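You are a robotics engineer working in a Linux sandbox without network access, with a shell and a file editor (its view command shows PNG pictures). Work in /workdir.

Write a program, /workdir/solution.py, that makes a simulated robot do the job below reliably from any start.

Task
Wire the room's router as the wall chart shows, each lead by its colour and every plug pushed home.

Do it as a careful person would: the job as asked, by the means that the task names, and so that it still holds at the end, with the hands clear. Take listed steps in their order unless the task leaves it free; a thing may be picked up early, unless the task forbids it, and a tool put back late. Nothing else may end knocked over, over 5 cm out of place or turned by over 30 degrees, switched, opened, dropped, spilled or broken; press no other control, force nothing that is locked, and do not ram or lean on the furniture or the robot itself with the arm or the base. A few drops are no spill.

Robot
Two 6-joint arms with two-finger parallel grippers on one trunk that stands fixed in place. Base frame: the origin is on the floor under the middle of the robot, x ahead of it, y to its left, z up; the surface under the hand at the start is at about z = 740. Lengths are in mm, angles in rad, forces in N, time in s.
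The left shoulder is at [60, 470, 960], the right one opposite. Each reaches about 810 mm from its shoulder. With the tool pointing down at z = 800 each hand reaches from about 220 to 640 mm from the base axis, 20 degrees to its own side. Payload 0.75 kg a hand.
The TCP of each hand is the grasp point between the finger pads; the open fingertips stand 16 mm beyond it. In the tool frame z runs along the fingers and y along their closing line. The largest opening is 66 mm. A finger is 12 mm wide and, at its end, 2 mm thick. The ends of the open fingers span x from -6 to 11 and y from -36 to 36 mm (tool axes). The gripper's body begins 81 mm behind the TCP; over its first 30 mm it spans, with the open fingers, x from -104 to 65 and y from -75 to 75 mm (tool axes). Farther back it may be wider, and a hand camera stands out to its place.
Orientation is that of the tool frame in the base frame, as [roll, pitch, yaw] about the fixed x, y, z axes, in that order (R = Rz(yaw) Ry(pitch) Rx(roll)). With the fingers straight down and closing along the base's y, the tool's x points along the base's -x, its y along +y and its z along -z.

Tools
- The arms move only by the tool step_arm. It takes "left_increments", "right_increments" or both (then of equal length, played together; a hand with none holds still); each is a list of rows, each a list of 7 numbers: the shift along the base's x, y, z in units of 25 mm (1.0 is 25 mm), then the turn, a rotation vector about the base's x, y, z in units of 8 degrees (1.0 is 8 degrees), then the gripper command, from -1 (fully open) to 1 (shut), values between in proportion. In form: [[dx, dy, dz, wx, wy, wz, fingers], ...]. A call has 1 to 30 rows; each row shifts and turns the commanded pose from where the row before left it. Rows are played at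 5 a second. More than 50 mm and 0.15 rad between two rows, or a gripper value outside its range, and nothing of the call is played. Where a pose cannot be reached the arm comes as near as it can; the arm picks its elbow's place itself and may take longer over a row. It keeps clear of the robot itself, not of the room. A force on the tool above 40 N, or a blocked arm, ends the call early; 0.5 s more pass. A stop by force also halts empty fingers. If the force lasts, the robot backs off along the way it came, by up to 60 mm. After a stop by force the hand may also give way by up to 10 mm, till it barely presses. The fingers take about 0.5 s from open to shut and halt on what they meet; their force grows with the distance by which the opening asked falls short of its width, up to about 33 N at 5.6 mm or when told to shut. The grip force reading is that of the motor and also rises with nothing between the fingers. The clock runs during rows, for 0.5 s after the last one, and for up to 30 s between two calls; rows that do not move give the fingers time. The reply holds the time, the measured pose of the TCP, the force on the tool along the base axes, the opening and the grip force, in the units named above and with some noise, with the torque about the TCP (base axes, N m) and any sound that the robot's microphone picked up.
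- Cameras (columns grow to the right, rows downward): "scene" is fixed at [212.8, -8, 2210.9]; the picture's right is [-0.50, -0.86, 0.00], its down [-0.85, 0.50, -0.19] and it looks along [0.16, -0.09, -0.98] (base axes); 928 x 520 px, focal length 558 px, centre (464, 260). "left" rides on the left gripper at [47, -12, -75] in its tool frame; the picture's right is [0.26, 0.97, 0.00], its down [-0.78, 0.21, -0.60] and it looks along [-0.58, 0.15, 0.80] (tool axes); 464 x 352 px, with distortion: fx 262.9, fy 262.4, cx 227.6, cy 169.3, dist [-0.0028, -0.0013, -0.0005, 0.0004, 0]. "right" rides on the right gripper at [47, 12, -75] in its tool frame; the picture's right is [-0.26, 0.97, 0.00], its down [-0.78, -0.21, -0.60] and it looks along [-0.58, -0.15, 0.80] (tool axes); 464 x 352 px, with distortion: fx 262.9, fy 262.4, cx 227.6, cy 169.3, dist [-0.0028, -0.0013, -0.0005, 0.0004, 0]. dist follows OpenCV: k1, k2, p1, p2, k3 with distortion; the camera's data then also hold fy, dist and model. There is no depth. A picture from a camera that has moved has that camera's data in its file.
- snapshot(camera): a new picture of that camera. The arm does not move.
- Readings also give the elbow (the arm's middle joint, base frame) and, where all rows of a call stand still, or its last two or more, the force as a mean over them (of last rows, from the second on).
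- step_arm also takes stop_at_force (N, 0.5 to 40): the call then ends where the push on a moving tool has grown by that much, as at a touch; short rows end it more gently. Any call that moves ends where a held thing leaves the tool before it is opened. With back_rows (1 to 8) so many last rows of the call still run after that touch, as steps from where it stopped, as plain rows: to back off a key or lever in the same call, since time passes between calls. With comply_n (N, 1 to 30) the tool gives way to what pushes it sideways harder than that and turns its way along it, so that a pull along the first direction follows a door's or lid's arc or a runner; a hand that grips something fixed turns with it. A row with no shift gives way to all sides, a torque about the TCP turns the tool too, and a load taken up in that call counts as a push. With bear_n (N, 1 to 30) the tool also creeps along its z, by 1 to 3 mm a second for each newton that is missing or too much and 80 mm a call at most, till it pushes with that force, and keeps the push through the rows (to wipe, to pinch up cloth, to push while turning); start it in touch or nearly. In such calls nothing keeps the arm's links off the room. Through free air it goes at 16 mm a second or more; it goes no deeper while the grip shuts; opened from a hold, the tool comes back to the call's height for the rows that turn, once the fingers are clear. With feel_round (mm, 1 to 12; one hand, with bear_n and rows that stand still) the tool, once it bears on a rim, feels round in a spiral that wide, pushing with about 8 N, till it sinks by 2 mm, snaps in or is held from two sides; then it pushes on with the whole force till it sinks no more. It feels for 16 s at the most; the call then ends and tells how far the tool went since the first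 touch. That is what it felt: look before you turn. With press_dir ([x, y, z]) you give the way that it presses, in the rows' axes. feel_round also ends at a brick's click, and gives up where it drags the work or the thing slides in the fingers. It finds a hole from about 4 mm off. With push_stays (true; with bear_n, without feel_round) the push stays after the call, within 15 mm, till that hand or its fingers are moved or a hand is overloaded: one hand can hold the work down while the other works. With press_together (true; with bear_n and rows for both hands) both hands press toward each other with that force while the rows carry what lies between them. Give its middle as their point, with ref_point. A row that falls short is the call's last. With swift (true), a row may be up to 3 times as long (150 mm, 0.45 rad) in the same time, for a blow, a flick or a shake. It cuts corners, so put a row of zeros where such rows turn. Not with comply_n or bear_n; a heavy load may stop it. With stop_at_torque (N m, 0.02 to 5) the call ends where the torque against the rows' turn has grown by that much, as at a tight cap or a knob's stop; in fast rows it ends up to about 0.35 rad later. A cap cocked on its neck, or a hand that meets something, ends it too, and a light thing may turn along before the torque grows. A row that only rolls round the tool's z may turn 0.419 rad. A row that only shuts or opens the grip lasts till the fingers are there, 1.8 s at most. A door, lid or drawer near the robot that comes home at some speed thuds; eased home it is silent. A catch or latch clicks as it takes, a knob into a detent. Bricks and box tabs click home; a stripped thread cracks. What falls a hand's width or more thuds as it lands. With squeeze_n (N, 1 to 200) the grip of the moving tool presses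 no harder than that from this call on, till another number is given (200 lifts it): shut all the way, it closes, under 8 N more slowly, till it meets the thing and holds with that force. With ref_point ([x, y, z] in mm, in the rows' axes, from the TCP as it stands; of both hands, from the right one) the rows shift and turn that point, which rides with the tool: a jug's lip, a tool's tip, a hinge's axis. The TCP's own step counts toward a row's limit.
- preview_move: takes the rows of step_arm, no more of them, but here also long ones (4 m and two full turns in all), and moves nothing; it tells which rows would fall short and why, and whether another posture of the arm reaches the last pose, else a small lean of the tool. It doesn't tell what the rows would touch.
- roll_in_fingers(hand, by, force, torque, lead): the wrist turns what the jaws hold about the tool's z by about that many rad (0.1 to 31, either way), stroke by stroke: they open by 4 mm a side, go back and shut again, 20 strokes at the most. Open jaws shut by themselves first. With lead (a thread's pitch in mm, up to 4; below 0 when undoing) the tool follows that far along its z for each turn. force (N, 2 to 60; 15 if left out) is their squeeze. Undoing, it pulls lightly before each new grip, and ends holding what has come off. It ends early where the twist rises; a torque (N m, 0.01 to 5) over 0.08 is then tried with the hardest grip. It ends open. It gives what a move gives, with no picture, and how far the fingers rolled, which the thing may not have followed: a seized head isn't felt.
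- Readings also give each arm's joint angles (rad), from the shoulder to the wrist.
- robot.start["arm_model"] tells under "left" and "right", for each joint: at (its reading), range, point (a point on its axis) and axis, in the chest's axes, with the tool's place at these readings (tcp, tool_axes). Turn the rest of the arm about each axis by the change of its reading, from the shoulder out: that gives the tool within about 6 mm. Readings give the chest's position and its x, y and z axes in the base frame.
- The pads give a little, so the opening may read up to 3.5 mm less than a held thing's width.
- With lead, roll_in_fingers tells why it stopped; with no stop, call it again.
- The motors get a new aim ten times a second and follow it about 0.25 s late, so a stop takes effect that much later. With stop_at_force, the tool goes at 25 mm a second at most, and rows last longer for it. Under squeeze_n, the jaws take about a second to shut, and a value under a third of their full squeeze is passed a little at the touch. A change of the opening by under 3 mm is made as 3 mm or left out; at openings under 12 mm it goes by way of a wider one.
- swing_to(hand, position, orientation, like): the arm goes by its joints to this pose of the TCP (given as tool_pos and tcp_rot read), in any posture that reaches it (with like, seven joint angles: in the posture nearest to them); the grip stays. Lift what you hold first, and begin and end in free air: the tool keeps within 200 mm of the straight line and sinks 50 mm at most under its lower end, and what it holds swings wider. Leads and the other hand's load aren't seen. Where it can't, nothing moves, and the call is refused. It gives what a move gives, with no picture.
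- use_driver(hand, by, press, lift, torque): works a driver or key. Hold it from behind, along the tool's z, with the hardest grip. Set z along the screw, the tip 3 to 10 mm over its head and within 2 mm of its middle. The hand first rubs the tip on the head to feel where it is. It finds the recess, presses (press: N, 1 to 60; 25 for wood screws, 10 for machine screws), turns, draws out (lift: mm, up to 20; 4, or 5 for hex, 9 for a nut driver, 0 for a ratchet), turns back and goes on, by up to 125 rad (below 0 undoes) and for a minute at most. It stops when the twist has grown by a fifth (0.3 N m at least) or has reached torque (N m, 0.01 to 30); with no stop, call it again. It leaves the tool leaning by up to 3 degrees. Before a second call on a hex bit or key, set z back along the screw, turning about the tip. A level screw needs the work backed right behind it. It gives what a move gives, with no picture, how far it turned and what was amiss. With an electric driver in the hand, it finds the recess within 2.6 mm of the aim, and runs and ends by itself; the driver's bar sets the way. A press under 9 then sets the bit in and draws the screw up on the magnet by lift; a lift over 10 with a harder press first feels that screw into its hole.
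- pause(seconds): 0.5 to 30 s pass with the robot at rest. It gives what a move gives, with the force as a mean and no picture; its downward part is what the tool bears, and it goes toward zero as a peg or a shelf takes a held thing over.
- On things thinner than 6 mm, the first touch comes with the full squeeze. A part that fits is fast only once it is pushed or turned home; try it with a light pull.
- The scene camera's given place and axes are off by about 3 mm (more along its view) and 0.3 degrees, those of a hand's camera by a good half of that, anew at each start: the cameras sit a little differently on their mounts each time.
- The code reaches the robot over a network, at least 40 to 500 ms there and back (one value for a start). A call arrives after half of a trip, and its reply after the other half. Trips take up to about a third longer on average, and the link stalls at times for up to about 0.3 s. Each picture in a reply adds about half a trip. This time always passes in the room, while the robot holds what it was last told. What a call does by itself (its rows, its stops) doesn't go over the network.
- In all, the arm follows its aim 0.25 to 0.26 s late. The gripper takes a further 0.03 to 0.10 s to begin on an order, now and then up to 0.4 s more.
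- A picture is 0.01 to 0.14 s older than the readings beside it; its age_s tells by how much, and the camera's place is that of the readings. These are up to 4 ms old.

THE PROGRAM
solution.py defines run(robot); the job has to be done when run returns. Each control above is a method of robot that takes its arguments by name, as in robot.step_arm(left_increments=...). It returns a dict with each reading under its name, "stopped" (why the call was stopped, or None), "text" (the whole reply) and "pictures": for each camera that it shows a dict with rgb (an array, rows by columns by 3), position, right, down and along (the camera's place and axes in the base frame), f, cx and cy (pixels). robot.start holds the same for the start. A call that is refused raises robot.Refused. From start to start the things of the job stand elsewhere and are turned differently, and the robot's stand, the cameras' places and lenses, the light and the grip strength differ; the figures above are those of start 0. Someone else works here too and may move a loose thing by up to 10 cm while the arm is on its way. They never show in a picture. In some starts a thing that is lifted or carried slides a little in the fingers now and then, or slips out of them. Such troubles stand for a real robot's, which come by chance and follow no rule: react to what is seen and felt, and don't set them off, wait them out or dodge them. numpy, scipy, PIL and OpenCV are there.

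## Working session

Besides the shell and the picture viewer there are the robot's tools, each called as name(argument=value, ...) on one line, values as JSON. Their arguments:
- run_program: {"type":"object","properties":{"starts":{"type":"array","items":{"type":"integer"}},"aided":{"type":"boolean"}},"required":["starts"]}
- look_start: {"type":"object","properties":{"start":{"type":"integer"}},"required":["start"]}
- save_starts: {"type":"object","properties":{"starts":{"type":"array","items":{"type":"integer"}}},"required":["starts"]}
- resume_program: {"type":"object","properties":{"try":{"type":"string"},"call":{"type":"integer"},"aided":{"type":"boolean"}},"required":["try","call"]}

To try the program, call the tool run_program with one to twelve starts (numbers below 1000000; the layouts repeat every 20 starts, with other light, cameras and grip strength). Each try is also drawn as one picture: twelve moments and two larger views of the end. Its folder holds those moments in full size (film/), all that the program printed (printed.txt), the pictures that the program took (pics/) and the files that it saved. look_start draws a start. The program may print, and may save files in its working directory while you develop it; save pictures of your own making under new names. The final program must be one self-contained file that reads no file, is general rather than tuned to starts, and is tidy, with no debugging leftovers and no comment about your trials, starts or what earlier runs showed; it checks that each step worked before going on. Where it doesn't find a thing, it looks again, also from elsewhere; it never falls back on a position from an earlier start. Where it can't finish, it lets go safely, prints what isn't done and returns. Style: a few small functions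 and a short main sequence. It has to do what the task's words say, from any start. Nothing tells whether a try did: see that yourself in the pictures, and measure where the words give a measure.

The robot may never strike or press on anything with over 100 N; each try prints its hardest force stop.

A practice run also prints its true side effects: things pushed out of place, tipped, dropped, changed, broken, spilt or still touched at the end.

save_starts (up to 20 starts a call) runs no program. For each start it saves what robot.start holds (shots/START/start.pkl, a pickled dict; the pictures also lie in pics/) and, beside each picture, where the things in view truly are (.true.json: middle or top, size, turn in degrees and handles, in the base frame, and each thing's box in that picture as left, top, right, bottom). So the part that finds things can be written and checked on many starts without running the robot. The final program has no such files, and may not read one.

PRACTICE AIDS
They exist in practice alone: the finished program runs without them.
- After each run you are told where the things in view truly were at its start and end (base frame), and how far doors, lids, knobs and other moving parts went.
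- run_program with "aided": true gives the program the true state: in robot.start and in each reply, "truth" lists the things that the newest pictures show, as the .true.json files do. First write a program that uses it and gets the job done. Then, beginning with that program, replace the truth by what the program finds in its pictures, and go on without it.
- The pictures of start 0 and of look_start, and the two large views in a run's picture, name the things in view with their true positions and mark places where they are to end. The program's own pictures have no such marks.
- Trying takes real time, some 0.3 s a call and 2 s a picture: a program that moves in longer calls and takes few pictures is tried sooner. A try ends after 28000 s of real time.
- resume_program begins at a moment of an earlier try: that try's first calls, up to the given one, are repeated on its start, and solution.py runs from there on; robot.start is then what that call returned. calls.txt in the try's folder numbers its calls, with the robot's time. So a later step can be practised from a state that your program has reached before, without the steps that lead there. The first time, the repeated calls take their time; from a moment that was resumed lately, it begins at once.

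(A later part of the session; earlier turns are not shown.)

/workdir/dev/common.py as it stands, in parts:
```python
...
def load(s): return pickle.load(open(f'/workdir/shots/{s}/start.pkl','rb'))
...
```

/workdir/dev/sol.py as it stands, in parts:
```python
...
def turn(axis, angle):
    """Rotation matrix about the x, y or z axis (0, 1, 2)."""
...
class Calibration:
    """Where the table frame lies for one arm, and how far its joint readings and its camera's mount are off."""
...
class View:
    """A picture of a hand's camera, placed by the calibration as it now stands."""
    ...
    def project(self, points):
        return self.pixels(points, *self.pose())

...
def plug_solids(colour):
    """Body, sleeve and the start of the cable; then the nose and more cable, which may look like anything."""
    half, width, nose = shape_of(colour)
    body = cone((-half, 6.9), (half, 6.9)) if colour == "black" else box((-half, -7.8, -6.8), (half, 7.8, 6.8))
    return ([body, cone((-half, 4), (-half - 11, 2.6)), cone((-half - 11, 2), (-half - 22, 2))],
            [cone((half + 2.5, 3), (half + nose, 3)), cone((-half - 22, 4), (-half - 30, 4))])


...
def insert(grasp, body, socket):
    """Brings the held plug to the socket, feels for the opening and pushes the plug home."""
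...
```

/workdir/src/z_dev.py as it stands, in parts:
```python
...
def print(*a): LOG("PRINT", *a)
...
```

```bash
cd /workdir; cat src/p5.py src/p6.py src/z_dev.py; cat dev/build.sh
```

```text
# ---------------------------------------------------------------- handling a plug

Grasp = namedtuple("Grasp", "arm plug along tilt")  # along: from the middle of the plug's body towards its nose

CARRY_HEIGHT = 70


def grasp_pose(place, heading, along, tilt):
    """Pose of the tool that holds a plug at this place; on the table its fingers end just above the top."""
    axes = tool_axes(heading, tilt)
    ends = place + along * turn(2, np.radians(heading))[:, 0] + (1.5 + 5.5 * np.sin(np.radians(tilt)) - LYING_HEIGHT) * Z
    return ends - axes @ PAD, axes


def watch_pose(place, heading, tilt):
    """Pose from which a plug shows between the open fingers."""
    return grasp_pose(place + 65 * Z, heading, -35, tilt)


def hand_points(opening):
    """Points on the fingers and the gripper's body, in the tool frame."""
    half = opening / 2
    slices = [(16.5 - h, -4 - 0.16 * h, 7 + 0.25 * h, half + 2 + 0.45 * h) for h in (0, 10, 20, 30, 40, 50)]
    slices += [(z, -22, 30, half + 50) for z in (-42, -60)] + [(-81, -104, 65, 75)]
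    return np.array([[x, y, z] for z, front, back, side in slices for x in (front, back) for y in np.linspace(-side, side, 7)])


def clears_devices(place, axes):
    points = place + hand_points(NARROW) @ axes.T
    return not any(((points > solid.min(axis=0)) & (points < solid.max(axis=0) + 4 * Z)).all(axis=1).any()
                   for solid in device_solids(3))


def feasible(grasp, spots):
    """Whether the arm can watch and take the plug, and then hold it at each of the spots with its nose ahead."""
    arm, plug, along, tilt = grasp
    take = grasp_pose(plug.place, plug.heading, along, tilt)
    poses = [take, watch_pose(plug.place, plug.heading, tilt)]
    poses += [grasp_pose(spot, 0, along, tilt) for spot in spots]
    return all(arm.reaches(*pose) for pose in poses) and clears_devices(*take)


def holds(arm, colour):
    return -3.5 < arm.width - shape_of(colour).width < 1


def pick(grasp, hidden):
    """Takes the plug; returns where the middle of its body then is in the tool frame."""
    arm, plug, along, tilt = grasp
    arm.move(*watch_pose(plug.place, plug.heading, tilt))
    view = arm.look()
    headings = plug.heading + np.arange(-12, 13, 1.5)
    plug = fit_plug(view, plug.colour, evidence(view, hidden)[plug.colour], plug.place, headings, 0.6, 14)
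    if plug.score < 0.55:
        raise Setback(f"the {plug.colour} plug is no longer where it was")
    place, axes = grasp_pose(plug.place, plug.heading, along, tilt)
    arm.opening = NARROW
    arm.move(place + 24 * Z, axes, within=2)
    arm.move(place + 8 * Z, axes, pace=8, within=2)
    arm.move(place, axes, pace=4, within=2)
    arm.grip(0)
    if along > -shape_of(plug.colour).half_length and not holds(arm, plug.colour):
        raise Setback(f"the fingers closed to {arm.width} mm instead of on the {plug.colour} plug")
    place, axes = arm.pose()
    return axes.T @ (plug.place - place) * [1, 0, 1]


def let_go(arm):
    """Opens the fingers and draws them off what they held."""
    arm.grip(max(arm.opening, NARROW))
    place, axes = arm.pose()
    arm.move(place + 30 * Z - 10 * axes[:, 2], axes, pace=15)
    arm.opening = OPEN
    arm.move(place + 70 * Z - 30 * axes[:, 2], axes)


def lay(grasp, spot):
    """Carries the held plug to a spot on the table and leaves it there with its nose ahead."""
    arm, _, along, tilt = grasp
    here, axes = arm.pose()
    place, new_axes = grasp_pose(spot, 0, along, tilt)
    arm.move(here + CARRY_HEIGHT * Z - 20 * axes[:, 2], axes, pace=20)
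    arm.move(place + CARRY_HEIGHT * Z, new_axes, pace=20)
    arm.move(place + 10 * Z, new_axes, pace=15, within=4)
    arm.move(place + Z, new_axes, pace=4, within=3)
    let_go(arm)


def likeliest(misses):
    """The offset (y, z) from the aim at which the socket most likely takes the nose, after it missed at these."""
    offsets = np.stack(np.meshgrid(*[np.arange(-6, 6.1, 0.25)] * 2, indexing="ij"), axis=-1)
    odds = (1 + ((offsets / [0.9, 1.4]) ** 2).sum(axis=-1) / 4) ** -3.0
    for miss in misses:
        odds *= np.where(abs(offsets - miss).max(axis=-1) < 0.9, 0.1, 1)
    return offsets.reshape(-1, 2)[cv2.GaussianBlur(odds, (0, 0), 3).argmax()]


def insert(grasp, body, socket):
    """Brings the held plug to the socket, feels for the opening and pushes the plug home."""
    arm, plug, _, tilt = grasp
    shape = shape_of(plug.colour)
    here, axes = arm.pose()
    nose = body + axes.T @ turn(2, np.radians(plug.heading))[:, 0] * (shape.half_length + shape.nose)
    level = tool_axes(0, tilt)
    mouth = np.array([0, socket.y, SOCKET_HEIGHT])
    arm.move(here + (SOCKET_HEIGHT - LYING_HEIGHT) * Z, axes, pace=10)
    arm.move(mouth - 30 * X - level @ nose, level, pace=10)
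    arm.move(mouth - 18 * X - level @ nose, level, pace=5)
    found = find_label(arm.picture(), FRONT_LABELS[SOCKETS.index(socket)], 4)
    LOG("label", None if found is None else found - FRONT_LABELS[SOCKETS.index(socket)].centre, "body", body, "tilt", tilt)
    if found is not None:
        mouth[1] = found[1]
    misses = []
    while True:
        tried, entered = poke(arm, nose, mouth + np.r_[0, likeliest(misses)], level)
        LOG("poke", tried - mouth, entered, "depth", arm.held(nose)[0].round(1))
        if entered and push_home(arm, nose, shape.nose):
            return let_go(arm)
        misses.append((tried - mouth)[1:])
        arm.relax()
        arm.move(mouth - 16 * X - level @ nose, level, pace=8)
        if len(misses) == 8 or not holds(arm, plug.colour):
            raise Setback(f"the {plug.colour} plug does not find the {socket.word} socket of the {socket.device}")


def poke(arm, nose, aim, axes):
    """Brings the nose gently up to the device; returns where it met the front and whether it slipped in."""
    for gap in (10, 6, 2.5):
        arm.move(aim - gap * X - axes @ nose, axes, pace=3, within=np.inf)
    tried = arm.held(nose)
    advance = arm.rates(nose)[1]
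    for sent in (2, 4, 6, 8, 10):
        arm.send(2 * advance, rest=0)
        place = arm.held(nose)
        if place[0] < 1:
            tried = place
        if place[0] > 4 or sent - (place[0] + 2.5) > 4:
            break
    return tried, place[0] > 3


def push_home(arm, nose, length):
    """Pushes straight on, harder step by step, and tells whether the plug has snapped in all the way."""
    press, advance, give = arm.rates(nose)
    heard, depth, gain = len(arm.sounds), arm.held(nose)[0], 0
    for _ in range(25):
        arm.send(3 * press + gain * (advance - press / give), rest=0)
        gain = arm.held(nose)[0] - depth
        depth += gain
        snapped = any("snap" in sound for sound in arm.sounds[heard:])
        LOG("   push", arm.held(nose), arm.force, arm.sounds[heard:], quiet=True)
        if -arm.force[0] > (26 if snapped else 33) and gain < 0.4:
            break
    LOG("pushed", arm.held(nose), arm.force, arm.sounds[heard:])
    arm.relax()
    return snapped and depth > length - 3.5
# ---------------------------------------------------------------- looking over the table

TABLE = grid(np.array([-125, (TABLE_LEFT + TABLE_RIGHT) / 2, 3.0]), Y, X, (TABLE_LEFT - TABLE_RIGHT) / 2, 165, 2)


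def home_of(colour, socket):
    return np.array([-shape_of(colour).half_length, socket.y, SOCKET_HEIGHT])


def rest(arm):
    """Lifts the hand out of the way, to its own side."""
    place = np.array([360, 360 * SIDE[arm.hand], 960]) - arm.calibration.origin
    if np.linalg.norm(arm.pose()[0] - place) > 30:
        arm.move(place, tool_axes(0, 5), pace=40, within=20)


def find_bearings(arm, chart_views):
    """Looks at the devices from several places until the arm knows where it stands."""
    views = []
    for y, height in ((200, 1000), (60, 1000), (20, 940), (330, 980), (130, 920)):
        arm.move(np.array([400, y * SIDE[arm.hand], height]) - arm.calibration.origin, tool_axes(0, 30), pace=40)
        views.append(arm.picture())
        if len(views) > 1 and sight_fingertips(views) and any(find_row(view) for view in views[::-1]):
            break
    else:
        return False
    for view in views:
        sight_labels(view)
    for wanted, tilt in ((80, 25), (300, 12)):
        socket = min(SOCKETS, key=lambda s: abs(s.y + arm.calibration.origin[1] - wanted * SIDE[arm.hand]))
        arm.move(np.array([-90, socket.y, 85]), tool_axes(0, tilt), pace=40)
        arm.look()
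    return True


class Workplace:
    """The two arms, of which one works at a time, and what is known to be plugged in."""

    def __init__(self, robot):
        self.arms = {hand: Arm(robot, hand) for hand in SIDE}
        self.plugged = {}  # socket: colour

    def use(self, arm):
        for other in self.arms.values():
            if other is not arm:
                rest(other)
        return arm

    def side_of(self, y):
        """The arm on whose side of the robot this y lies."""
        return self.arms["left" if y + self.arms["left"].calibration.origin[1] > 0 else "right"]

    def hidden(self):
        """The bodies of the plugs that are home."""
        return [home_of(colour, socket) + box((-26, -11, -10), (16, 11, 10)) for socket, colour in self.plugged.items()]

    def survey(self, low, high, tilt=0):
        """Views of the table from y = low to high."""
        low, high = max(low, TABLE_RIGHT + 40), min(high, TABLE_LEFT - 40)
        stops = np.linspace(low, high, 1 + int(np.ceil((high - low) / 125)))
        views = []
        for arm in sorted(self.arms.values(), key=lambda a: SIDE[a.hand] * a.pose()[0][1]):
            own = [y for y in stops if self.side_of(y) is arm]
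            for y in sorted(own, key=lambda y: SIDE[arm.hand] * y):
                self.use(arm).move(np.array([-175 + 4 * tilt, y, 200]), tool_axes(0, tilt), pace=45, within=20)
                views.append(arm.look())
        return views


class Clutter:
    """How much of the table is taken up by each lead, as far as the views show it."""

    def __init__(self, views, hidden):
        total, seen = {colour: 0 for colour in COLOURS}, 0
        for view in views:
            visible = view.sample(table_pixels(view, hidden), TABLE)
            seen = seen + visible
            for colour, tint in colour_maps(view).items():
                tint = view.sample(tint, TABLE)
                if colour == "black":
                    tint = np.clip(cv2.morphologyEx(tint * visible, cv2.MORPH_TOPHAT, np.ones((11, 11))) * 3 - 1.2, 0, 1)
                total[colour] = total[colour] + tint * visible
        self.maps = {colour: total[colour] / np.maximum(seen, 0.5) for colour in COLOURS}
        self.maps["black"] *= 1 - cv2.dilate(np.max([self.maps[c] for c in COLOURS if c != "black"], axis=0), None)
        self.unseen = (seen < 0.5).astype(np.float32)

    def share(self, but, place, heading, half_length, half_width):
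        """The share of a rectangle that leads of other colours cover; what was not seen counts a little."""
        taken = np.max([self.maps[c] for c in COLOURS if c != but] + [0.1 * self.unseen], axis=0)
        along, across, _ = turn(2, np.radians(heading)).T
        cells = (grid(place, across, along, half_width, half_length, 2) - TABLE[0, 0])[..., 1::-1] / 2
        return float(cv2.remap(taken, cells.astype(np.float32), None, cv2.INTER_LINEAR).mean())


# ---------------------------------------------------------------- planning

SPAN = 320  # the farthest that the two plugs of a lead are laid apart
TILTS = (25, 20, 30, 15, 35, 40)


def staged(plug, socket):
    """Whether the plug lies before its socket so that it need hardly be carried."""
    return abs(plug.place[1] - socket.y) < 50 and -165 < plug.place[0] < -40 and abs(plug.heading) < 25


def grasps(arm, plug, clutter, alongs):
    """Ways to take the plug, those first whose fingers come down clear of other leads."""
    nose = turn(2, np.radians(plug.heading))[:, 0]
    crowd = {a: clutter.share(plug.colour, plug.place + a * nose, plug.heading, 8, 18) for a in alongs}
    return [Grasp(arm, plug, along, tilt) for along in sorted(alongs, key=lambda a: crowd[a] + 0.01 * alongs.index(a))
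            for tilt in TILTS]


def plan_insertion(place, ends, clutter):
    for plug, socket in ends:
        if plug and staged(plug, socket):
            home = home_of(plug.colour, socket)
            for grasp in grasps(place.side_of(socket.y), plug, clutter, (-3, -8, 2)):
                if feasible(grasp, [home - 40 * X, home]):
                    return grasp, socket
    return None


def plan_carry(place, colour, ends, clutter):
    """The grasp and the free spot that bring one plug nearest to its socket, without crossing or straining the lead."""
    def cost(spot, socket):
        arm = place.side_of(socket.y)
        beyond = SIDE[arm.hand] * (spot[1] + arm.calibration.origin[1]) < -35
        return abs(spot[1] - socket.y) + 0.3 * abs(spot[0] + 75) + 150 * beyond

    spots = [np.array([x, y, LYING_HEIGHT]) for x in range(-150, -59, 15) for y in range(TABLE_RIGHT + 50, TABLE_LEFT - 50, 8)]
    crowds = [clutter.share(colour, spot, 0, 32, 20) for spot in spots]
    options = []
    for (plug, socket), (other, other_socket), side in zip(ends, ends[::-1], (1, -1)):
        if plug is None:
            continue
        anchor = other.place if other else home_of(colour, other_socket)
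        now = cost(plug.place, socket) + 40
        for spot, crowd in zip(spots, crowds):
            strain = max(distance(spot, anchor) - SPAN, 0) + max(55 - side * (spot[1] - anchor[1]), 0)
            options.append((cost(spot, socket) + 1500 * crowd + 10 * strain - now, plug, spot))
    able = {}
    for _, plug, spot in sorted(options, key=lambda option: option[0]):
        for arm in place.arms.values():
            if (arm, id(plug)) not in able:
                ways = grasps(arm, plug, clutter, (-3, -8, 2)) + grasps(arm, plug, clutter, (-20, -32))
                able[arm, id(plug)] = [grasp for grasp in ways if feasible(grasp, [])]
            if SIDE[arm.hand] * (spot[1] + arm.calibration.origin[1]) > -50:
                for grasp in able[arm, id(plug)]:
                    if feasible(grasp, [spot, spot + CARRY_HEIGHT * Z]):
                        return grasp, spot
    return None


def locate(place, colour, sockets, around):
    """The lead's loose plugs paired with its sockets from left to right, and the clutter about them."""
    free = [socket for socket in sockets if socket not in place.plugged]
    ys = around + [socket.y for socket in free]
    views, plugs = [], []
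    searches = [(min(ys) - 15, max(ys) + 15, 0)] * bool(around) + [(TABLE_RIGHT, TABLE_LEFT, tilt) for tilt in (0, -15, 8)]
    for search in searches:
        new = place.survey(*search)
        views += new
        plugs = distinct(plugs + [plug for view in new for plug in find_plugs(view, [colour], place.hidden())])
        LOG("seen", len(new), [(p.place[:2].round(), p.heading, round(p.score, 2)) for p in plugs])
        if len(plugs) >= len(free) and plugs[len(free) - 1].score > 0.68:
            break
    if len(plugs) < len(free):
        raise Setback(f"a {colour} plug is not to be seen")
    loose = dict(zip(free, sorted(plugs[:len(free)], key=lambda plug: -plug.place[1])))
    return [(loose.get(socket), socket) for socket in sockets], Clutter(views, place.hidden())


def recover(arm):
    """Lays down whatever the hand holds, clear of the devices, and lifts the hand."""
    arm.relax()
    here, axes = arm.pose()
    if arm.opening == 0 and arm.width > 2:
        spot = np.array([min(here[0], -85), here[1], here[2]])
        arm.move(spot, axes, pace=10)
        arm.move(np.r_[spot[:2], 5 - (axes @ PAD)[2]], axes, pace=8, within=3)
    if arm.opening < OPEN:
        let_go(arm)


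def wire(place, colour, sockets):
    """Walks one lead over the table, a plug at a time, and plugs both its ends in."""
    around = []
    for _ in range(20):
        if all(socket in place.plugged for socket in sockets):
            return
        try:
            ends, clutter = locate(place, colour, sockets, around)
            around = [plug.place[1] for plug, _ in ends if plug]
            insertion = plan_insertion(place, ends, clutter)
            grasp, goal = insertion or plan_carry(place, colour, ends, clutter) or (None, None)
            if grasp is None:
                raise Setback(f"the {colour} lead lies out of reach")
            LOG(colour, grasp.arm.hand, grasp.plug.place, grasp.plug.heading, grasp.along, grasp.tilt, "->", goal)
            place.use(grasp.arm)
            body = pick(grasp, place.hidden())
            around.remove(grasp.plug.place[1])
            if insertion:
                insert(grasp, body, goal)
                place.plugged[goal] = colour
            else:
                around.append(goal[1])
                lay(grasp, goal)
        except Setback as setback:
            print(setback)
            for arm in place.arms.values():
                recover(arm)


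def run(robot):
    place = Workplace(robot)
    for arm in place.arms.values():
        if not find_bearings(place.use(arm), []):
            return print("not done: the devices were not found")
        LOG(arm.hand, arm.calibration.origin, np.degrees(arm.calibration.offsets), arm.calibration.mount_shift)
    for colour, a, b in (("blue", 0, 2), ("green", 4, 6), ("black", 1, 3), ("yellow", 5, 7)):
        wire(place, colour, [SOCKETS[a], SOCKETS[b]])
    for arm in place.arms.values():
        rest(arm)
import pickle, traceback
np.set_printoptions(precision=1, suppress=True, linewidth=200, legacy="1.25")
_L = []; _T = []
def LOG(*a, quiet=False):
    line = f"[{_R.n} {_R.t:.0f}] " + " ".join(str(x) for x in a).replace("array", "")
    _T.append(line)
class _Proxy:
    n = 0; t = 0
    def __init__(s, robot): s.robot = robot; s.start = robot.start; s.Refused = robot.Refused
    def __getattr__(s, name):
        def call(**kw):
            r = getattr(s.robot, name)(**kw); s.n += 1; s.t = r.get("time", s.t)
            k = {a: b for a, b in r.items() if a != "pictures"}
            if r.get("pictures"): k["pictures"] = {h: dict(p, rgb=cv2.imencode(".png", np.ascontiguousarray(p["rgb"]))[1] if 0 else None) for h, p in r["pictures"].items()}
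            k["call"] = (name, kw); k["cal"] = {h: c.values.copy() for h, c in _C.items()}; _L.append(k)
            ex = [l for l in r["text"].split("\n") if not any(l.startswith(q) for q in ("left", "right", "time", "chest", "taken")) or "reach" in l]
            if ex: LOG("TEXT", ex)
            return r
        return call
_C = {}
_ci = Calibration.__init__
def _init(s, hand, start): _ci(s, hand, start); _C[hand] = s
Calibration.__init__ = _init
_print = print
def print(*a): LOG("PRINT", *a)
_run = run
def run(robot):
    global _R
    _R = _Proxy(robot)
    try: _run(_R)
    except Exception: LOG("EXC", traceback.format_exc())
    open("log.txt", "w").write("\n".join(_T) + "\n"); pickle.dump(_L, open("log.pkl", "wb"))
    _print("snaps", sum("pushed" in l and "snap" in l for l in _T), "pokes", sum("] poke" in l for l in _T), "prints", sum("PRINT" in l for l in _T), "exc", sum("EXC" in l for l in _T), "calls", _R.n)
#!/bin/sh
cd /workdir; python - <<'P'
import glob
s='\n\n'.join(open(f).read() for f in sorted(glob.glob('src/p*.py')))
open('dev/sol.py','w').write(s+'\ndef LOG(*a,**k): pass\n')
open('solution.py','w').write(s+'\n\n'+open('src/z_dev.py').read())
P
python -c "import sys; sys.path.insert(0,'/workdir'); import solution"
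```

```bash
cd /workdir; grep -v -e '   push' -e 'stops so far' -e seen runs/011_start0/log.txt | cut -c1-220 | head -120; ls runs/011_start0; ls runs
```

```text
[10 13] left [ 521.8 -165.   738.3] [-0.2  0.2 -0.1  0.6  1.7  1.3] [ 1.  -0.3  1.3]
[20 28] right [ 515.8 -164.4  739.3] [ 0.  -0.3  0.5  0.7  2.5 -3.4] [ 1.2  0.6 -1.2]
[37 49] blue right [-80.  -58.2   7. ] 2 -3 20 -> [-150.  138.    7.]
[64 92] blue right [-103.6 -179.1    7. ] -30 2 25 -> [-75.  74.   7.]
[94 143] blue right [-149.6  128.6    7. ] 34 -8 25 -> [-75. 210.   7.]
[123 193] blue left [-75.6 206.3   7. ] 22 -3 25 -> [-75. 346.   7.]
[151 243] blue right [-50.4  56.8   7. ] -14 -3 25 -> Socket(device='router', word='NET', y=84)
[165 269] label [0.  0.5 0.1] body [-4.7  0.  13.9] tilt 25
[173 278] poke [-0.   1.4 -0.1] False depth 1.6
[183 290] poke [-1.5  0.2  0.1] True depth 3.6
[189 295] TEXT ['heard: snap']
[191 296] pushed [15.1 83.3 27.8] [-27.5  -7.2   4.9] ['heard: snap']
[200 312] blue left [-76.7 346.    7. ] 42 -3 25 -> [-75. 346.   7.]
[219 344] blue left [-76.7 347.6   7. ] 38 -3 25 -> [-75. 346.   7.]
[239 376] blue left [-76.1 347.7   7. ] 38 -3 25 -> [-75. 346.   7.]
[257 406] blue left [-76.3 347.4   7. ] 36 -3 25 -> [-75. 346.   7.]
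[275 435] blue left [-77.2 346.9   7. ] 36 -3 25 -> [-75. 346.   7.]
[293 465] blue left [-75.7 346.1   7. ] 36 -3 25 -> [-75. 346.   7.]
[311 495] blue left [-75.4 346.1   7. ] 34 -3 25 -> [-75. 346.   7.]
[331 527] blue left [-74.1 346.8   7. ] 34 -3 25 -> [-75. 346.   7.]
[349 557] blue left [-75.9 347.4   7. ] 36 -3 25 -> [-75. 346.   7.]
[370 591] blue left [-73.9 345.2   7. ] 34 -3 25 -> [-75. 346.   7.]
[389 622] blue left [-76.  345.3   7. ] 34 -3 25 -> [-75. 346.   7.]
[408 653] blue left [-72.4 344.4   7. ] 34 -3 25 -> [-75. 346.   7.]
[425 682] blue left [-73.2 345.6   7. ] 34 -3 25 -> [-75. 346.   7.]
[443 711] blue left [-72.2 346.9   7. ] 36 -3 25 -> [-75. 346.   7.]
[462 742] blue left [-74.7 347.2   7. ] 34 -3 25 -> [-75. 346.   7.]
[495 793] green left [-49.1 270.9   7. ] -6 -3 25 -> [-75. 178.   7.]
[527 841] green left [-32.7 387.5   7. ] 10 -3 25 -> [-75. 234.   7.]
[555 890] green right [-73.2 179.4   7. ] -16 -3 35 -> [-75. -78.   7.]
[585 942] green right [-57.3 223.5   7. ] 28 -3 25 -> [-75. -30.   7.]
[613 994] green right [-68.7 -76.9   7. ] -48 2 15 -> [ -60. -182.    7.]
[636 1036] green right [-46.3 -40.5   7. ] -40 -3 25 -> [-75. -30.   7.]
[662 1078] green right [ -47.5 -169.5    7. ] -48 2 15 -> [ -60. -182.    7.]
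[683 1118] green right [-46.7 -29.    7. ] -34 -3 25 -> [-75. -30.   7.]
[707 1159] green right [-71.7 -37.4   7. ] -42 -3 25 -> [-75. -30.   7.]
[731 1200] green right [ -46. -180.    7.] -48 2 15 -> [ -60. -182.    7.]
[752 1236] green right [-49.5 -29.6   7. ] -32 -3 25 -> [-75. -30.   7.]
[775 1275] green right [ -45.8 -168.2    7. ] -46 2 15 -> [ -60. -182.    7.]
[799 1315] green right [-44.9 -21.6   7. ] -28 -3 25 -> [-75. -30.   7.]
[822 1352] green right [ -47.5 -178.1    7. ] -44 2 15 -> [ -60. -182.    7.]
[842 1388] green right [-51.6 -22.6   7. ] -30 -3 25 -> [-75. -30.   7.]
[865 1427] green right [ -45.7 -182.6    7. ] -44 2 15 -> [ -60. -182.    7.]
[884 1460] green right [-50.5 -23.2   7. ] -28 -3 25 -> [-75. -30.   7.]
[908 1501] green right [ -44.3 -176.1    7. ] -40 2 15 -> [ -60. -182.    7.]
[931 1541] green right [-51.1 -21.7   7. ] -26 -3 25 -> [-75. -30.   7.]
[956 1582] green right [ -46.8 -180.3    7. ] -42 2 15 -> [ -60. -182.    7.]
[1007 1664] black right [-81.   26.1   7. ] -2 2 25 -> Socket(device='router', word='DC', y=28)
[1010 1676] PRINT the black plug is no longer where it was
[1073 1775] black right [-80.6  26.7   7. ] 0 2 25 -> Socket(device='router', word='DC', y=28)
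[1088 1805] label [0.  0.  0.3] body [ 2.3 -0.  11.7] tilt 25
[1095 1813] poke [0.5 0.9 2. ] False depth 1.4
[1104 1824] poke [-0.5  1.6  0.5] False depth 1.2
[1113 1835] poke [-0.9  0.4 -0.5] False depth 1.1
[1122 1846] poke [-0.6 -0.9  0.1] False depth 1.4
[1131 1857] poke [-0.5 -0.1  0.8] False depth 1.4
[1140 1868] poke [-1.7 -1.  -1.3] False depth 1.3
[1150 1880] poke [ 0.1  0.9 -2.3] False depth 1.2
[1159 1893] poke [ 0.8 -1.5  1.3] False depth 1.2
[1161 1895] PRINT the black plug does not find the DC socket of the router
[1176 1918] black right [-76.2  21.8   7. ] 0 2 25 -> Socket(device='router', word='DC', y=28)
[1179 1929] PRINT the black plug is no longer where it was
[1188 1941] black right [-76.1  21.5   7. ] 0 2 25 -> Socket(device='router', word='DC', y=28)
[1191 1952] PRINT the black plug is no longer where it was
[1200 1964] black right [-76.4  21.7   7. ] 0 2 25 -> Socket(device='router', word='DC', y=28)
[1203 1975] PRINT the black plug is no longer where it was
[1212 1987] black right [-76.3  21.6   7. ] 0 2 25 -> Socket(device='router', word='DC', y=28)
[1215 1997] PRINT the black plug is no longer where it was
[1224 2010] black right [-76.1  21.9   7. ] 0 2 25 -> Socket(device='router', word='DC', y=28)
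[1227 2020] PRINT the black plug is no longer where it was
[1236 2032] black right [-76.6  21.8   7. ] 0 2 25 -> Socket(device='router', word='DC', y=28)
[1239 2043] PRINT the black plug is no longer where it was
[1248 2055] black right [-76.2  21.6   7. ] 0 2 25 -> Socket(device='router', word='DC', y=28)
[1251 2065] PRINT the black plug is no longer where it was
[1260 2078] black right [-76.3  21.8   7. ] 0 2 25 -> Socket(device='router', word='DC', y=28)
[1263 2088] PRINT the black plug is no longer where it was
[1272 2100] black right [-76.2  21.7   7. ] 0 2 25 -> Socket(device='router', word='DC', y=28)
[1275 2111] PRINT the black plug is no longer where it was
[1284 2123] black right [-76.2  21.6   7. ] 0 2 25 -> Socket(device='router', word='DC', y=28)
[1287 2133] PRINT the black plug is no longer where it was
[1296 2146] black right [-76.4  21.7   7. ] 0 2 25 -> Socket(device='router', word='DC', y=28)
[1308 2169] label [ 0.  -0.4  0.2] body [ 2.6  0.  13. ] tilt 25
[1314 2177] poke [-1.7  0.7  0.3] True depth 5.3
[1326 2187] PRINT the right arm was stopped: stopped in row 1 (right hand): the arm was blocked; the commanded pose is now the measured one
[1341 2210] black right [-88.6  22.6   7. ] 2 -3 25 -> Socket(device='router', word='DC', y=28)
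[1344 2220] PRINT the black plug is no longer where it was
[1353 2233] black right [-88.   22.8   7. ] 2 -8 25 -> Socket(device='router', word='DC', y=28)
[1356 2243] PRINT the black plug is no longer where it was
[1365 2256] black right [-88.   22.6   7. ] 2 -8 25 -> Socket(device='router', word='DC', y=28)
[1368 2266] PRINT the black plug is no longer where it was
[1377 2278] black right [-88.   22.6   7. ] 2 -8 25 -> Socket(device='router', word='DC', y=28)
[1380 2289] PRINT the black plug is no longer where it was
[1389 2301] black right [-88.1  22.6   7. ] 2 -8 25 -> Socket(device='router', word='DC', y=28)
[1392 2311] PRINT the black plug is no longer where it was
[1401 2324] black right [-88.1  22.9   7. ] 2 -8 25 -> Socket(device='router', word='DC', y=28)
[1404 2334] PRINT the black plug is no longer where it was
[1413 2346] black right [-88.5  22.7   7. ] 2 -8 25 -> Socket(device='router', word='DC', y=28)
[1416 2356] PRINT the black plug is no longer where it was
[1435 2380] yellow right [-31.9   3.1   7. ] -36 -3 35 -> [-75. -78.   7.]
[1463 2426] yellow right [-185.4 -133.6    7. ] -64 2 15 -> [ -60. -182.    7.]
[1487 2470] yellow right [-57.6 -86.5   7. ] -66 -3 35 -> [-75. -78.   7.]
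[1512 2514] yellow right [-47.7 -90.    7. ] -30 -3 20 -> [-75. -78.   7.]
[1538 2558] yellow right [-45.9 -85.6   7. ] -24 -3 25 -> Socket(device='router', word='TV', y=-84)
[1550 2580] label [ 0.  -0.2  0.4] body [-2.4  0.  14.1] tilt 25
[1558 2589] poke [ 0.5 -1.3 -0.3] False depth 2.4
[1567 2600] poke [0.2 0.9 0.7] False depth 1.4
[1577 2612] poke [ 0.   1.2 -2.1] False depth 1.7
[1587 2624] poke [-0.9  0.2 -1.5] False depth 2.8
[1597 2636] poke [-0.5  0.2  0.4] True depth 3.8
[1608 2645] pushed [ 16.2 -86.6  24.9] [-32.2  -5.1   6.7] ['heard: snap']
[1618 2658] yellow right [ -61.  -177.2    7. ] -32 2 15 -> [ -60. -182.    7.]
[1637 2692] yellow right [ -57.4 -183.     7. ] -20 2 15 -> [ -60. -182.    7.]
[1658 2727] yellow right [ -58.1 -181.9    7. ] -18 2 15 -> [ -60. -182.    7.]
[1682 2767] yellow right [ -60.4 -183.     7. ] -18 2 15 -> [ -60. -182.    7.]
[1705 2805] yellow right [ -56.5 -184.3    7. ] -20 2 15 -> [ -60. -182.    7.]
[1726 2840] yellow right [ -60.2 -184.2    7. ] -18 2 15 -> [ -60. -182.    7.]
[1745 2873] yellow right [ -59.8 -183.3    7. ] -18 2 15 -> [ -60. -182.    7.]
[1766 2910] yellow right [ -57.4 -183.5    7. ] -18 2 15 -> [ -60. -182.    7.]
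[1786 2944] yellow right [ -61. -186.    7.] -18 2 15 -> [ -60. -182.    7.]
[1805 2977] yellow right [ -61.1 -184.6    7. ] -18 2 15 -> [ -60. -182.    7.]
calls.txt
film
film.png
log.pkl
log.txt
pics
printed.txt
solution.py
002_start0
003_start0
004_start0
005_start0
005_start12
005_start4
006_start0
007_start0
008_start0
009_start0
010_start0
010_start12
010_start16
010_start4
010_start7
010_start9
011_start0
```

```bash
cd /workdir; cat dev/held.py; cat dev/mont.py; cat dev/t6.py; python -c "
import pickle
L=pickle.load(open('runs/011_start0/log.pkl','rb'))
print(L[300]['text']); print(L[300]['truth']); print(L[300]['call'])"
```

```text
import sys,pickle; sys.path.insert(0,'dev')
from sol import *
np.set_printoptions(precision=1,suppress=True,linewidth=200)
L=pickle.load(open(f'runs/{sys.argv[1]}/log.pkl','rb')); a,b=map(int,sys.argv[2:4])
for i,r in enumerate(L):
    if not a<=i<b or r['call'][0]!='step_arm': continue
    h='left' if 'left_increments' in r['call'][1] else 'right'
    if r[h+'_width']>20: continue
    v=r['cal'][h]; p,R,_=forward(h,inverse(h,*read_pose(r,h))+v[3:9]); p=p-v[:3]+[525.5,int(sys.argv[4]),740]
    P=[t for t in r['truth'] if 'plug' in t['name']]
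    t=min(P,key=lambda t:np.linalg.norm(t['centre']-p))
    print(i+1,h[0],t['name'][:5],t['centre'],'tilt',t['tilt'],'hd',t['yaw']+90,'in tool',R.T@(t['centre']-p),'w',r[h+'_width'],r[h+'_ft_force'])
import sys,cv2,numpy as np
# mont.py out cols scale files...
out,cols,sc=sys.argv[1],int(sys.argv[2]),float(sys.argv[3])
ims=[]
for f in sys.argv[4:]:
    im=cv2.imread(f)
    if 'left' in f.split('/')[-1] or 'right' in f.split('/')[-1]: im=im[::-1,::-1]
    im=cv2.resize(im,None,fx=sc,fy=sc,interpolation=cv2.INTER_CUBIC if sc>1 else cv2.INTER_AREA)
    cv2.putText(im,f.split('/')[-1][:-4],(4,16),0,.5,(0,0,255),1); ims.append(im)
H=max(i.shape[0] for i in ims);W=max(i.shape[1] for i in ims)
rows=-(-len(ims)//cols);M=np.zeros((rows*H,cols*W,3),np.uint8)
for k,i in enumerate(ims): M[k//cols*H:k//cols*H+i.shape[0],k%cols*W:k%cols*W+i.shape[1]]=i
cv2.imwrite('/workdir/view/'+out,M)
import sys; sys.path.insert(0,'dev')
from t1 import *
out=pickle.load(open('dev/cal.pkl','rb'))
cases=[(0,'left',4),(4,'left',4),(4,'right',8),(12,'right',2),(12,'left',5),(16,'right',5),(9,'left',1),(9,'right',5),(7,'left',4),(7,'left',6),(4,'right',7),(9,'right',4)]
def overlay(v,P):
    im=np.ascontiguousarray(np.clip(v.rgb*220/np.percentile(v.rgb,97),0,255).astype(np.uint8))
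    for p in P:
        for so in plug_solids(p.colour)[0]:
            cv2.polylines(im,[cv2.convexHull((v.project(p.place+so@turn(2,np.radians(p.heading)).T)*16).astype(np.int32))],True,(255,0,0),1,cv2.LINE_AA,4)
    im=np.ascontiguousarray(im[::-1,::-1])
    for p in P: cv2.putText(im,'%.2f'%p.score,tuple((np.array([463,351])-v.project(p.place)+[12,0]).astype(int)),0,.45,(255,0,255),1)
    return im
if __name__=='__main__':
    ims=[overlay(out[s][1][h][i],find_plugs(out[s][1][h][i],COLOURS)) for s,h,i in cases]
    M=np.vstack([np.hstack(ims[i:i+4]) for i in range(0,12,4)])
    cv2.imwrite('view/m.png',M[...,::-1])
time: 481.1
left_tool_pos: [440.3, 177.1, 831.5]
left_tcp_rot: [-3.095, 0.427, -3.096]
left_ft_force: [4.6, -5.3, -3.2]
left_ft_torque: [0.14, 0.06, 0.06]
left_width: 15.0
left_gripper_force: 32.9
left_joint angles: [0.768, 0.445, 0.0, 1.82, -0.497, 0.597, 1.178]
left_elbow: [192.0, 343.0, 1205.0]
right_tool_pos: [368.7, -355.7, 980.5]
right_tcp_rot: [3.096, 0.147, 3.061]
right_ft_force: [-0.2, -0.2, -0.4]
right_ft_torque: [0.02, 0.0, 0.03]
right_width: 65.8
right_gripper_force: 0.0
right_joint angles: [0.368, -0.155, 0.0, 2.023, -0.024, 1.124, 0.454]
right_elbow: [71.1, -466.0, 1266.0]
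left joints allow a turn about the tool's z of: [4.189, -1.745]
chest position: [-0.1, 0.1, 960.1]
chest axes: [[1.0, 0.0, 0.0], [0.0, 1.0, 0.0], [0.0, 0.0, 1.0]]
[{'name': 'blue lead', 'centre': [379.0, 33.0, 772.0], 'corners': [[395.0, -68.0, 753.0], [487.0, -81.0, 768.0], [427.0, 180.0, 819.0], [350.0, 123.0, 785.0]], 'top_z': 819.0}, {'name': 'blue plug', 'centre': [452.0, 180.0, 819.0], 'size': [16.0, 14.0, 53.0], 'yaw': -89.0, 'tilt': 89, 'foot_top_z': [811.0, 826.0]}, {'name': 'blue plug', 'centre': [512.0, -81.0, 768.0], 'size': [16.0, 14.0, 53.0], 'yaw': -90.0, 'tilt': 90, 'foot_top_z': [761.0, 775.0]}, {'name': 'black lead', 'centre': [329.0, -66.0, 743.0], 'corners': [[420.0, -133.0, 747.0], [434.0, -21.0, 747.0], [276.0, -15.0, 742.0], [268.0, -103.0, 742.0]], 'top_z': 747.0}, {'name': 'black plug', 'centre': [457.0, -25.0, 747.0], 'size': [14.0, 14.0, 50.0], 'yaw': -101.0, 'tilt': 90, 'foot_top_z': [740.0, 754.0]}, {'name': 'black plug', 'centre': [443.0, -133.0, 747.0], 'size': [14.0, 14.0, 50.0], 'yaw': -92.0, 'tilt': 90, 'foot_top_z': [740.0, 754.0]}, {'name': 'green lead', 'centre': [362.0, 180.0, 743.0], 'corners': [[453.0, 109.0, 747.0], [468.0, 228.0, 747.0], [309.0, 232.0, 742.0], [302.0, 145.0, 742.0]], 'top_z': 747.0}, {'name': 'green plug', 'centre': [492.0, 225.0, 747.0], 'size': [16.0, 14.0, 53.0], 'yaw': -97.0, 'tilt': 90, 'foot_top_z': [740.0, 754.0]}, {'name': 'green plug', 'centre': [478.0, 106.0, 747.0], 'size': [16.0, 14.0, 53.0], 'yaw': -97.0, 'tilt': 90, 'foot_top_z': [740.0, 754.0]}, {'name': 'yellow lead', 'centre': [346.0, -135.0, 748.0], 'corners': [[335.0, -289.0, 747.0], [462.0, -135.0, 755.0], [357.0, -53.0, 745.0], [285.0, -150.0, 747.0]], 'top_z': 761.0}, {'name': 'yellow plug', 'centre': [477.0, -154.0, 750.0], 'size': [16.0, 14.0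, 53.0], 'yaw': -141.0, 'tilt': 77, 'foot_top_z': [737.0, 763.0]}, {'name': 'yellow plug', 'centre': [341.0, -313.0, 747.0], 'size': [16.0, 14.0, 53.0], 'yaw': -167.0, 'tilt': 90, 'foot_top_z': [740.0, 754.0]}]
('step_arm', {'left_increments': [[0.010536044849349205, 0.019390469627367186, -0.023586861891805203, 0.0016756451762793279, -0.006024499633214768, -0.16986506104092075, 1.0], [0.030004117229218575, 0.05521938565637976, -0.06716969976782372, 0.004771833740510802, -0.017156323442712514, -0.48373476740989463, 1.0], [0.04490433474893942, 0.08264165078418602, -0.10052655974903577, 0.007141553874530083, -0.02567625253051658, -0.7239602405072985, 1.0], [0.052968274361942375, 0.0974824737285298, -0.11857916228399047, 0.008424037169499242, -0.030287204926358283, -0.8539693297033886, 1.0], [0.052968274361942375, 0.0974824737285298, -0.11857916228399047, 0.008424037169499242, -0.030287204926358283, -0.8539693297033886, 1.0], [0.04490433474893942, 0.08264165078418602, -0.10052655974903577, 0.007141553874530083, -0.02567625253051658, -0.7239602405072985, 1.0], [0.030004117229218592, 0.05521938565637979, -0.06716969976782375, 0.004771833740510804, -0.017156323442712524, -0.48373476740989485, 1.0], [0.010536044849349205, 0.019390469627367186, -0.023586861891805203, 0.0016756451762793279, -0.006024499633214768, -0.16986506104092075, 1.0], [0.0, 0.0, -0.0, 0.0, -0.0, -0.0, 1.0]]})
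```

View /workdir/runs/011_start0/film.png

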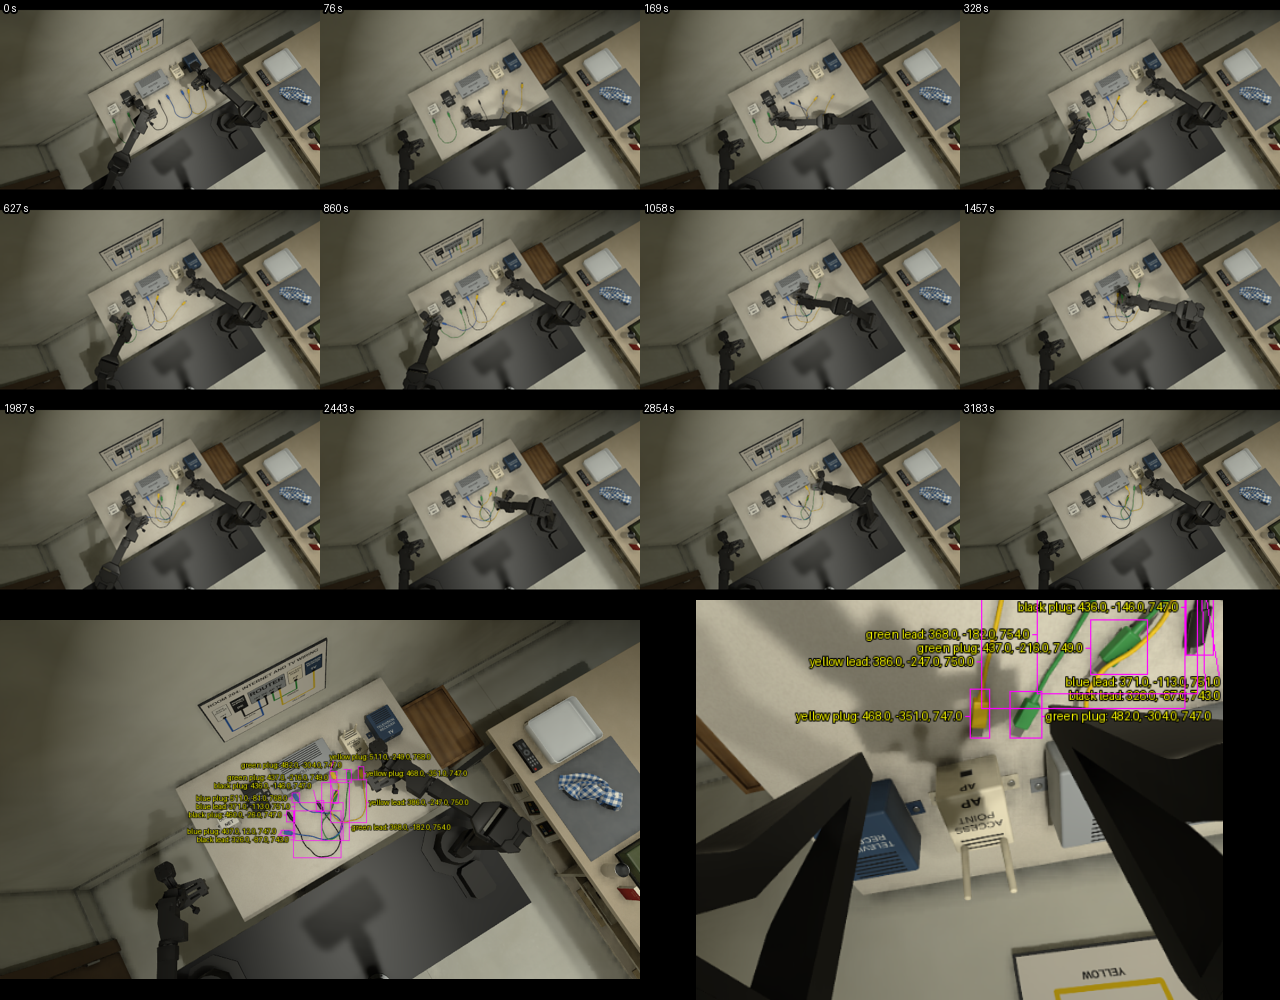

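```bash
cd /workdir; ls runs/011_start0/pics | grep png | awk 'NR>0' | tr '\n' ' ' | cut -c1-6000 | tail -c 3500; head -30 runs/011_start0/calls.txt | cut -c1-150
```

```text
png 1449_left.png 1452_right.png 1456_right.png 1458_right.png 1461_left.png 1464_right.png 1468_right.png 1470_right.png 1474_left.png 1477_right.png 147_left.png 1481_right.png 1483_right.png 1486_left.png 1489_right.png 1493_right.png 1495_right.png 1497_right.png 1499_right.png 149_left.png 1501_right.png 1504_left.png 1506_left.png 1508_left.png 1511_right.png 1530_right.png 1532_right.png 1534_right.png 1536_right.png 1538_right.png 153_left.png 1555_right.png 1557_right.png 1559_right.png 1561_right.png 1563_right.png 1580_right.png 1582_right.png 1584_right.png 1586_right.png 1588_right.png 1606_right.png 1608_right.png 1610_right.png 1612_right.png 1614_right.png 1625_right.png 1689_right.png 1691_right.png 1693_right.png 1695_right.png 1708_right.png 1710_right.png 1712_right.png 1714_right.png 1730_right.png 1732_right.png 1734_right.png 1736_right.png 173_right.png 1754_right.png 1756_right.png 1758_right.png 175_right.png 1760_right.png 1777_right.png 1779_right.png 1781_right.png 1783_right.png 1798_right.png 179_left.png 1800_right.png 1802_right.png 1804_right.png 1818_right.png 181_left.png 1820_right.png 1822_right.png 1824_right.png 1839_right.png 1841_right.png 1843_right.png 1845_right.png 1859_right.png 185_right.png 1861_right.png 1863_right.png 1865_right.png 1878_right.png 1880_right.png 1882_right.png 1884_right.png 1898_right.png 1900_right.png 1902_right.png 1904_right.png 1919_right.png 1921_right.png 1923_right.png 1925_right.png 1939_right.png 1941_right.png 1943_right.png 1945_right.png 1960_right.png 1962_right.png 1964_right.png 1966_right.png 197_right.png 1981_right.png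 1983_right.png 1985_right.png 1987_right.png 233_left.png 235_left.png 237_left.png 253_left.png 255_left.png 258_left.png 275_left.png 277_left.png 279_left.png 294_left.png 296_left.png 299_left.png 314_left.png 316_left.png 318_left.png 333_left.png 335_left.png 337_left.png 352_left.png 354_left.png 356_left.png 373_left.png 375_left.png 377_left.png 392_left.png 394_left.png 396_left.png 414_left.png 416_left.png 419_left.png 434_left.png 436_left.png 438_left.png 454_left.png 456_left.png 458_left.png 472_left.png 474_left.png 476_left.png 491_left.png 493_left.png 495_left.png 511_left.png 513_left.png 515_left.png 532_right.png 534_right.png 536_right.png 538_right.png 540_right.png 543_left.png 545_left.png 547_left.png 549_left.png 567_left.png 569_left.png 571_left.png 574_right.png 576_right.png 578_right.png 580_right.png 583_left.png 600_right.png 602_right.png 604_right.png 606_right.png 609_left.png 613_right.png 631_right.png 633_right.png 635_right.png 637_right.png 640_left.png 645_right.png 665_right.png 667_right.png 669_right.png 671_right.png 689_right.png 691_right.png 693_right.png 697_right.png 716_right.png 718_right.png 720_right.png 722_right.png 737_right.png 740_right.png 742_right.png 744_right.png 762_right.png 764_right.png 766_right.png 768_right.png 787_right.png 789_right.png 791_right.png 793_right.png 808_right.png 810_right.png 812_right.png 815_right.png 832_right.png 834_right.png 836_right.png 838_right.png 857_right.png 859_right.png 861_right.png 863_right.png 880_right.png 882_right.png 884_right.png 886_right.png 901_right.png 903_right.png 905_right.png 907_right.png 924_right.png 926_right.png 928_right.png 930_right.png 944_right.png 946_right.png 948_right.png 950_right.png 968_right.png 970_right.png 972_right.png 974_right.png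 992_right.png 994_right.png 996_right.png 998_right.png 
1 1.8 s step_arm
2 4.4 s step_arm
3 4.5 s snapshot
4 6.6 s step_arm
5 6.7 s snapshot
6 10.3 s step_arm
7 11.3 s step_arm
8 11.4 s snapshot
9 13.4 s step_arm
10 13.6 s snapshot
11 16.4 s step_arm
12 18.7 s step_arm
13 19.7 s step_arm
14 19.8 s snapshot
15 21.8 s step_arm
16 21.9 s snapshot
17 25.5 s step_arm
18 25.6 s snapshot
19 27.9 s step_arm
20 28.0 s snapshot
21 30.5 s step_arm
22 30.6 s snapshot
23 32.5 s step_arm
24 32.6 s snapshot
25 34.6 s step_arm
26 34.7 s snapshot
27 36.6 s step_arm
28 36.7 s snapshot
29 38.6 s step_arm
30 38.7 s snapshot
```

```bash
cd /workdir; cat > dev/rl.py <<'E'
# load a run: L = replies with pictures attached lazily
import sys,pickle,glob,os,json; sys.path.insert(0,'/workdir/dev')
from sol import *
np.set_printoptions(precision=1,suppress=True,linewidth=200)
class Run:
    def __init__(s,name):
        s.dir=f'/workdir/runs/{name}'; s.L=pickle.load(open(s.dir+'/log.pkl','rb'))
        fs=sorted((f for f in glob.glob(s.dir+'/pics/*.png') if not os.path.basename(f).startswith('000')),key=lambda f:int(os.path.basename(f).split('_')[0]))
        idx=[i for i,r in enumerate(s.L) if r['call'][0]=='snapshot']
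        s.files=dict(zip(idx,fs)); s.n=(len(idx),len(fs))
    def start(s):
        n=int(s.dir.split('start')[-1])
        return pickle.load(open(f'/workdir/shots/{n%20}/start.pkl','rb'))
    def cal(s,h,i):
        r=s.L[[k for k in s.files if h in s.L[k]['pictures']][0]]
        k=[k for k in s.files if h in s.L[k]['pictures']][0]
        st=dict(s.L[k-1]); st['pictures']=r['pictures']
        c=Calibration(h,st); c.values[:]=s.L[min(i+1,len(s.L)-1)]['cal'][h]; return c
    def view(s,i):
        h=list(s.L[i]['pictures'])[0]
        return View(s.cal(h,i),dict(s.L[i]['pictures'][h],rgb=cv2.imread(s.files[i])[...,::-1]))
def overlay(v,P,gain=True):
    im=np.ascontiguousarray(np.clip(v.rgb*220/np.percentile(v.rgb,97),0,255).astype(np.uint8))
    for p in P:
        for so in plug_solids(p.colour)[0]:
            cv2.polylines(im,[cv2.convexHull((v.project(p.place+so@turn(2,np.radians(p.heading)).T)*16).astype(np.int32))],True,(255,0,0),1,cv2.LINE_AA,4)
    im=np.ascontiguousarray(im[::-1,::-1])
    for p in P: cv2.putText(im,'%.2f'%p.score,tuple((np.array([463,351])-v.project(p.place)+[12,0]).astype(int)),0,.45,(255,0,255),1)
    return im
def sheet(ims,cols,name='m.png',scale=1):
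    H=max(i.shape[0] for i in ims);W=max(i.shape[1] for i in ims)
    M=np.zeros((-(-len(ims)//cols)*H,cols*W,3),np.uint8)
    for k,i in enumerate(ims): M[k//cols*H:k//cols*H+i.shape[0],k%cols*W:k%cols*W+i.shape[1]]=i
    if scale!=1: M=cv2.resize(M,None,fx=scale,fy=scale,interpolation=cv2.INTER_CUBIC if scale>1 else cv2.INTER_AREA)
    cv2.imwrite('/workdir/view/'+name,M[...,::-1])
E
sh dev/build.sh; python - <<'E'
import sys; sys.path.insert(0,'dev')
from rl import *
R=Run('011_start0'); print(R.n)
ids=[i for i in R.files if 1000<i<1015 or 1070<i<1092 or 1174<i<1180 or 1295<i<1345]
print(ids)
ims=[]
for i in [1009,1075,1087,1178,1298,1307,1343,1340]:
    if i in R.files:
        im=overlay(R.view(i),[]); cv2.putText(im,str(i),(4,16),0,.5,(255,0,0),1); ims.append(im)
sheet(ims,3)
E
```

```text
(387, 387)
[1002, 1004, 1006, 1009, 1013, 1072, 1075, 1087, 1175, 1178, 1298, 1307, 1335, 1337, 1340, 1343]
```

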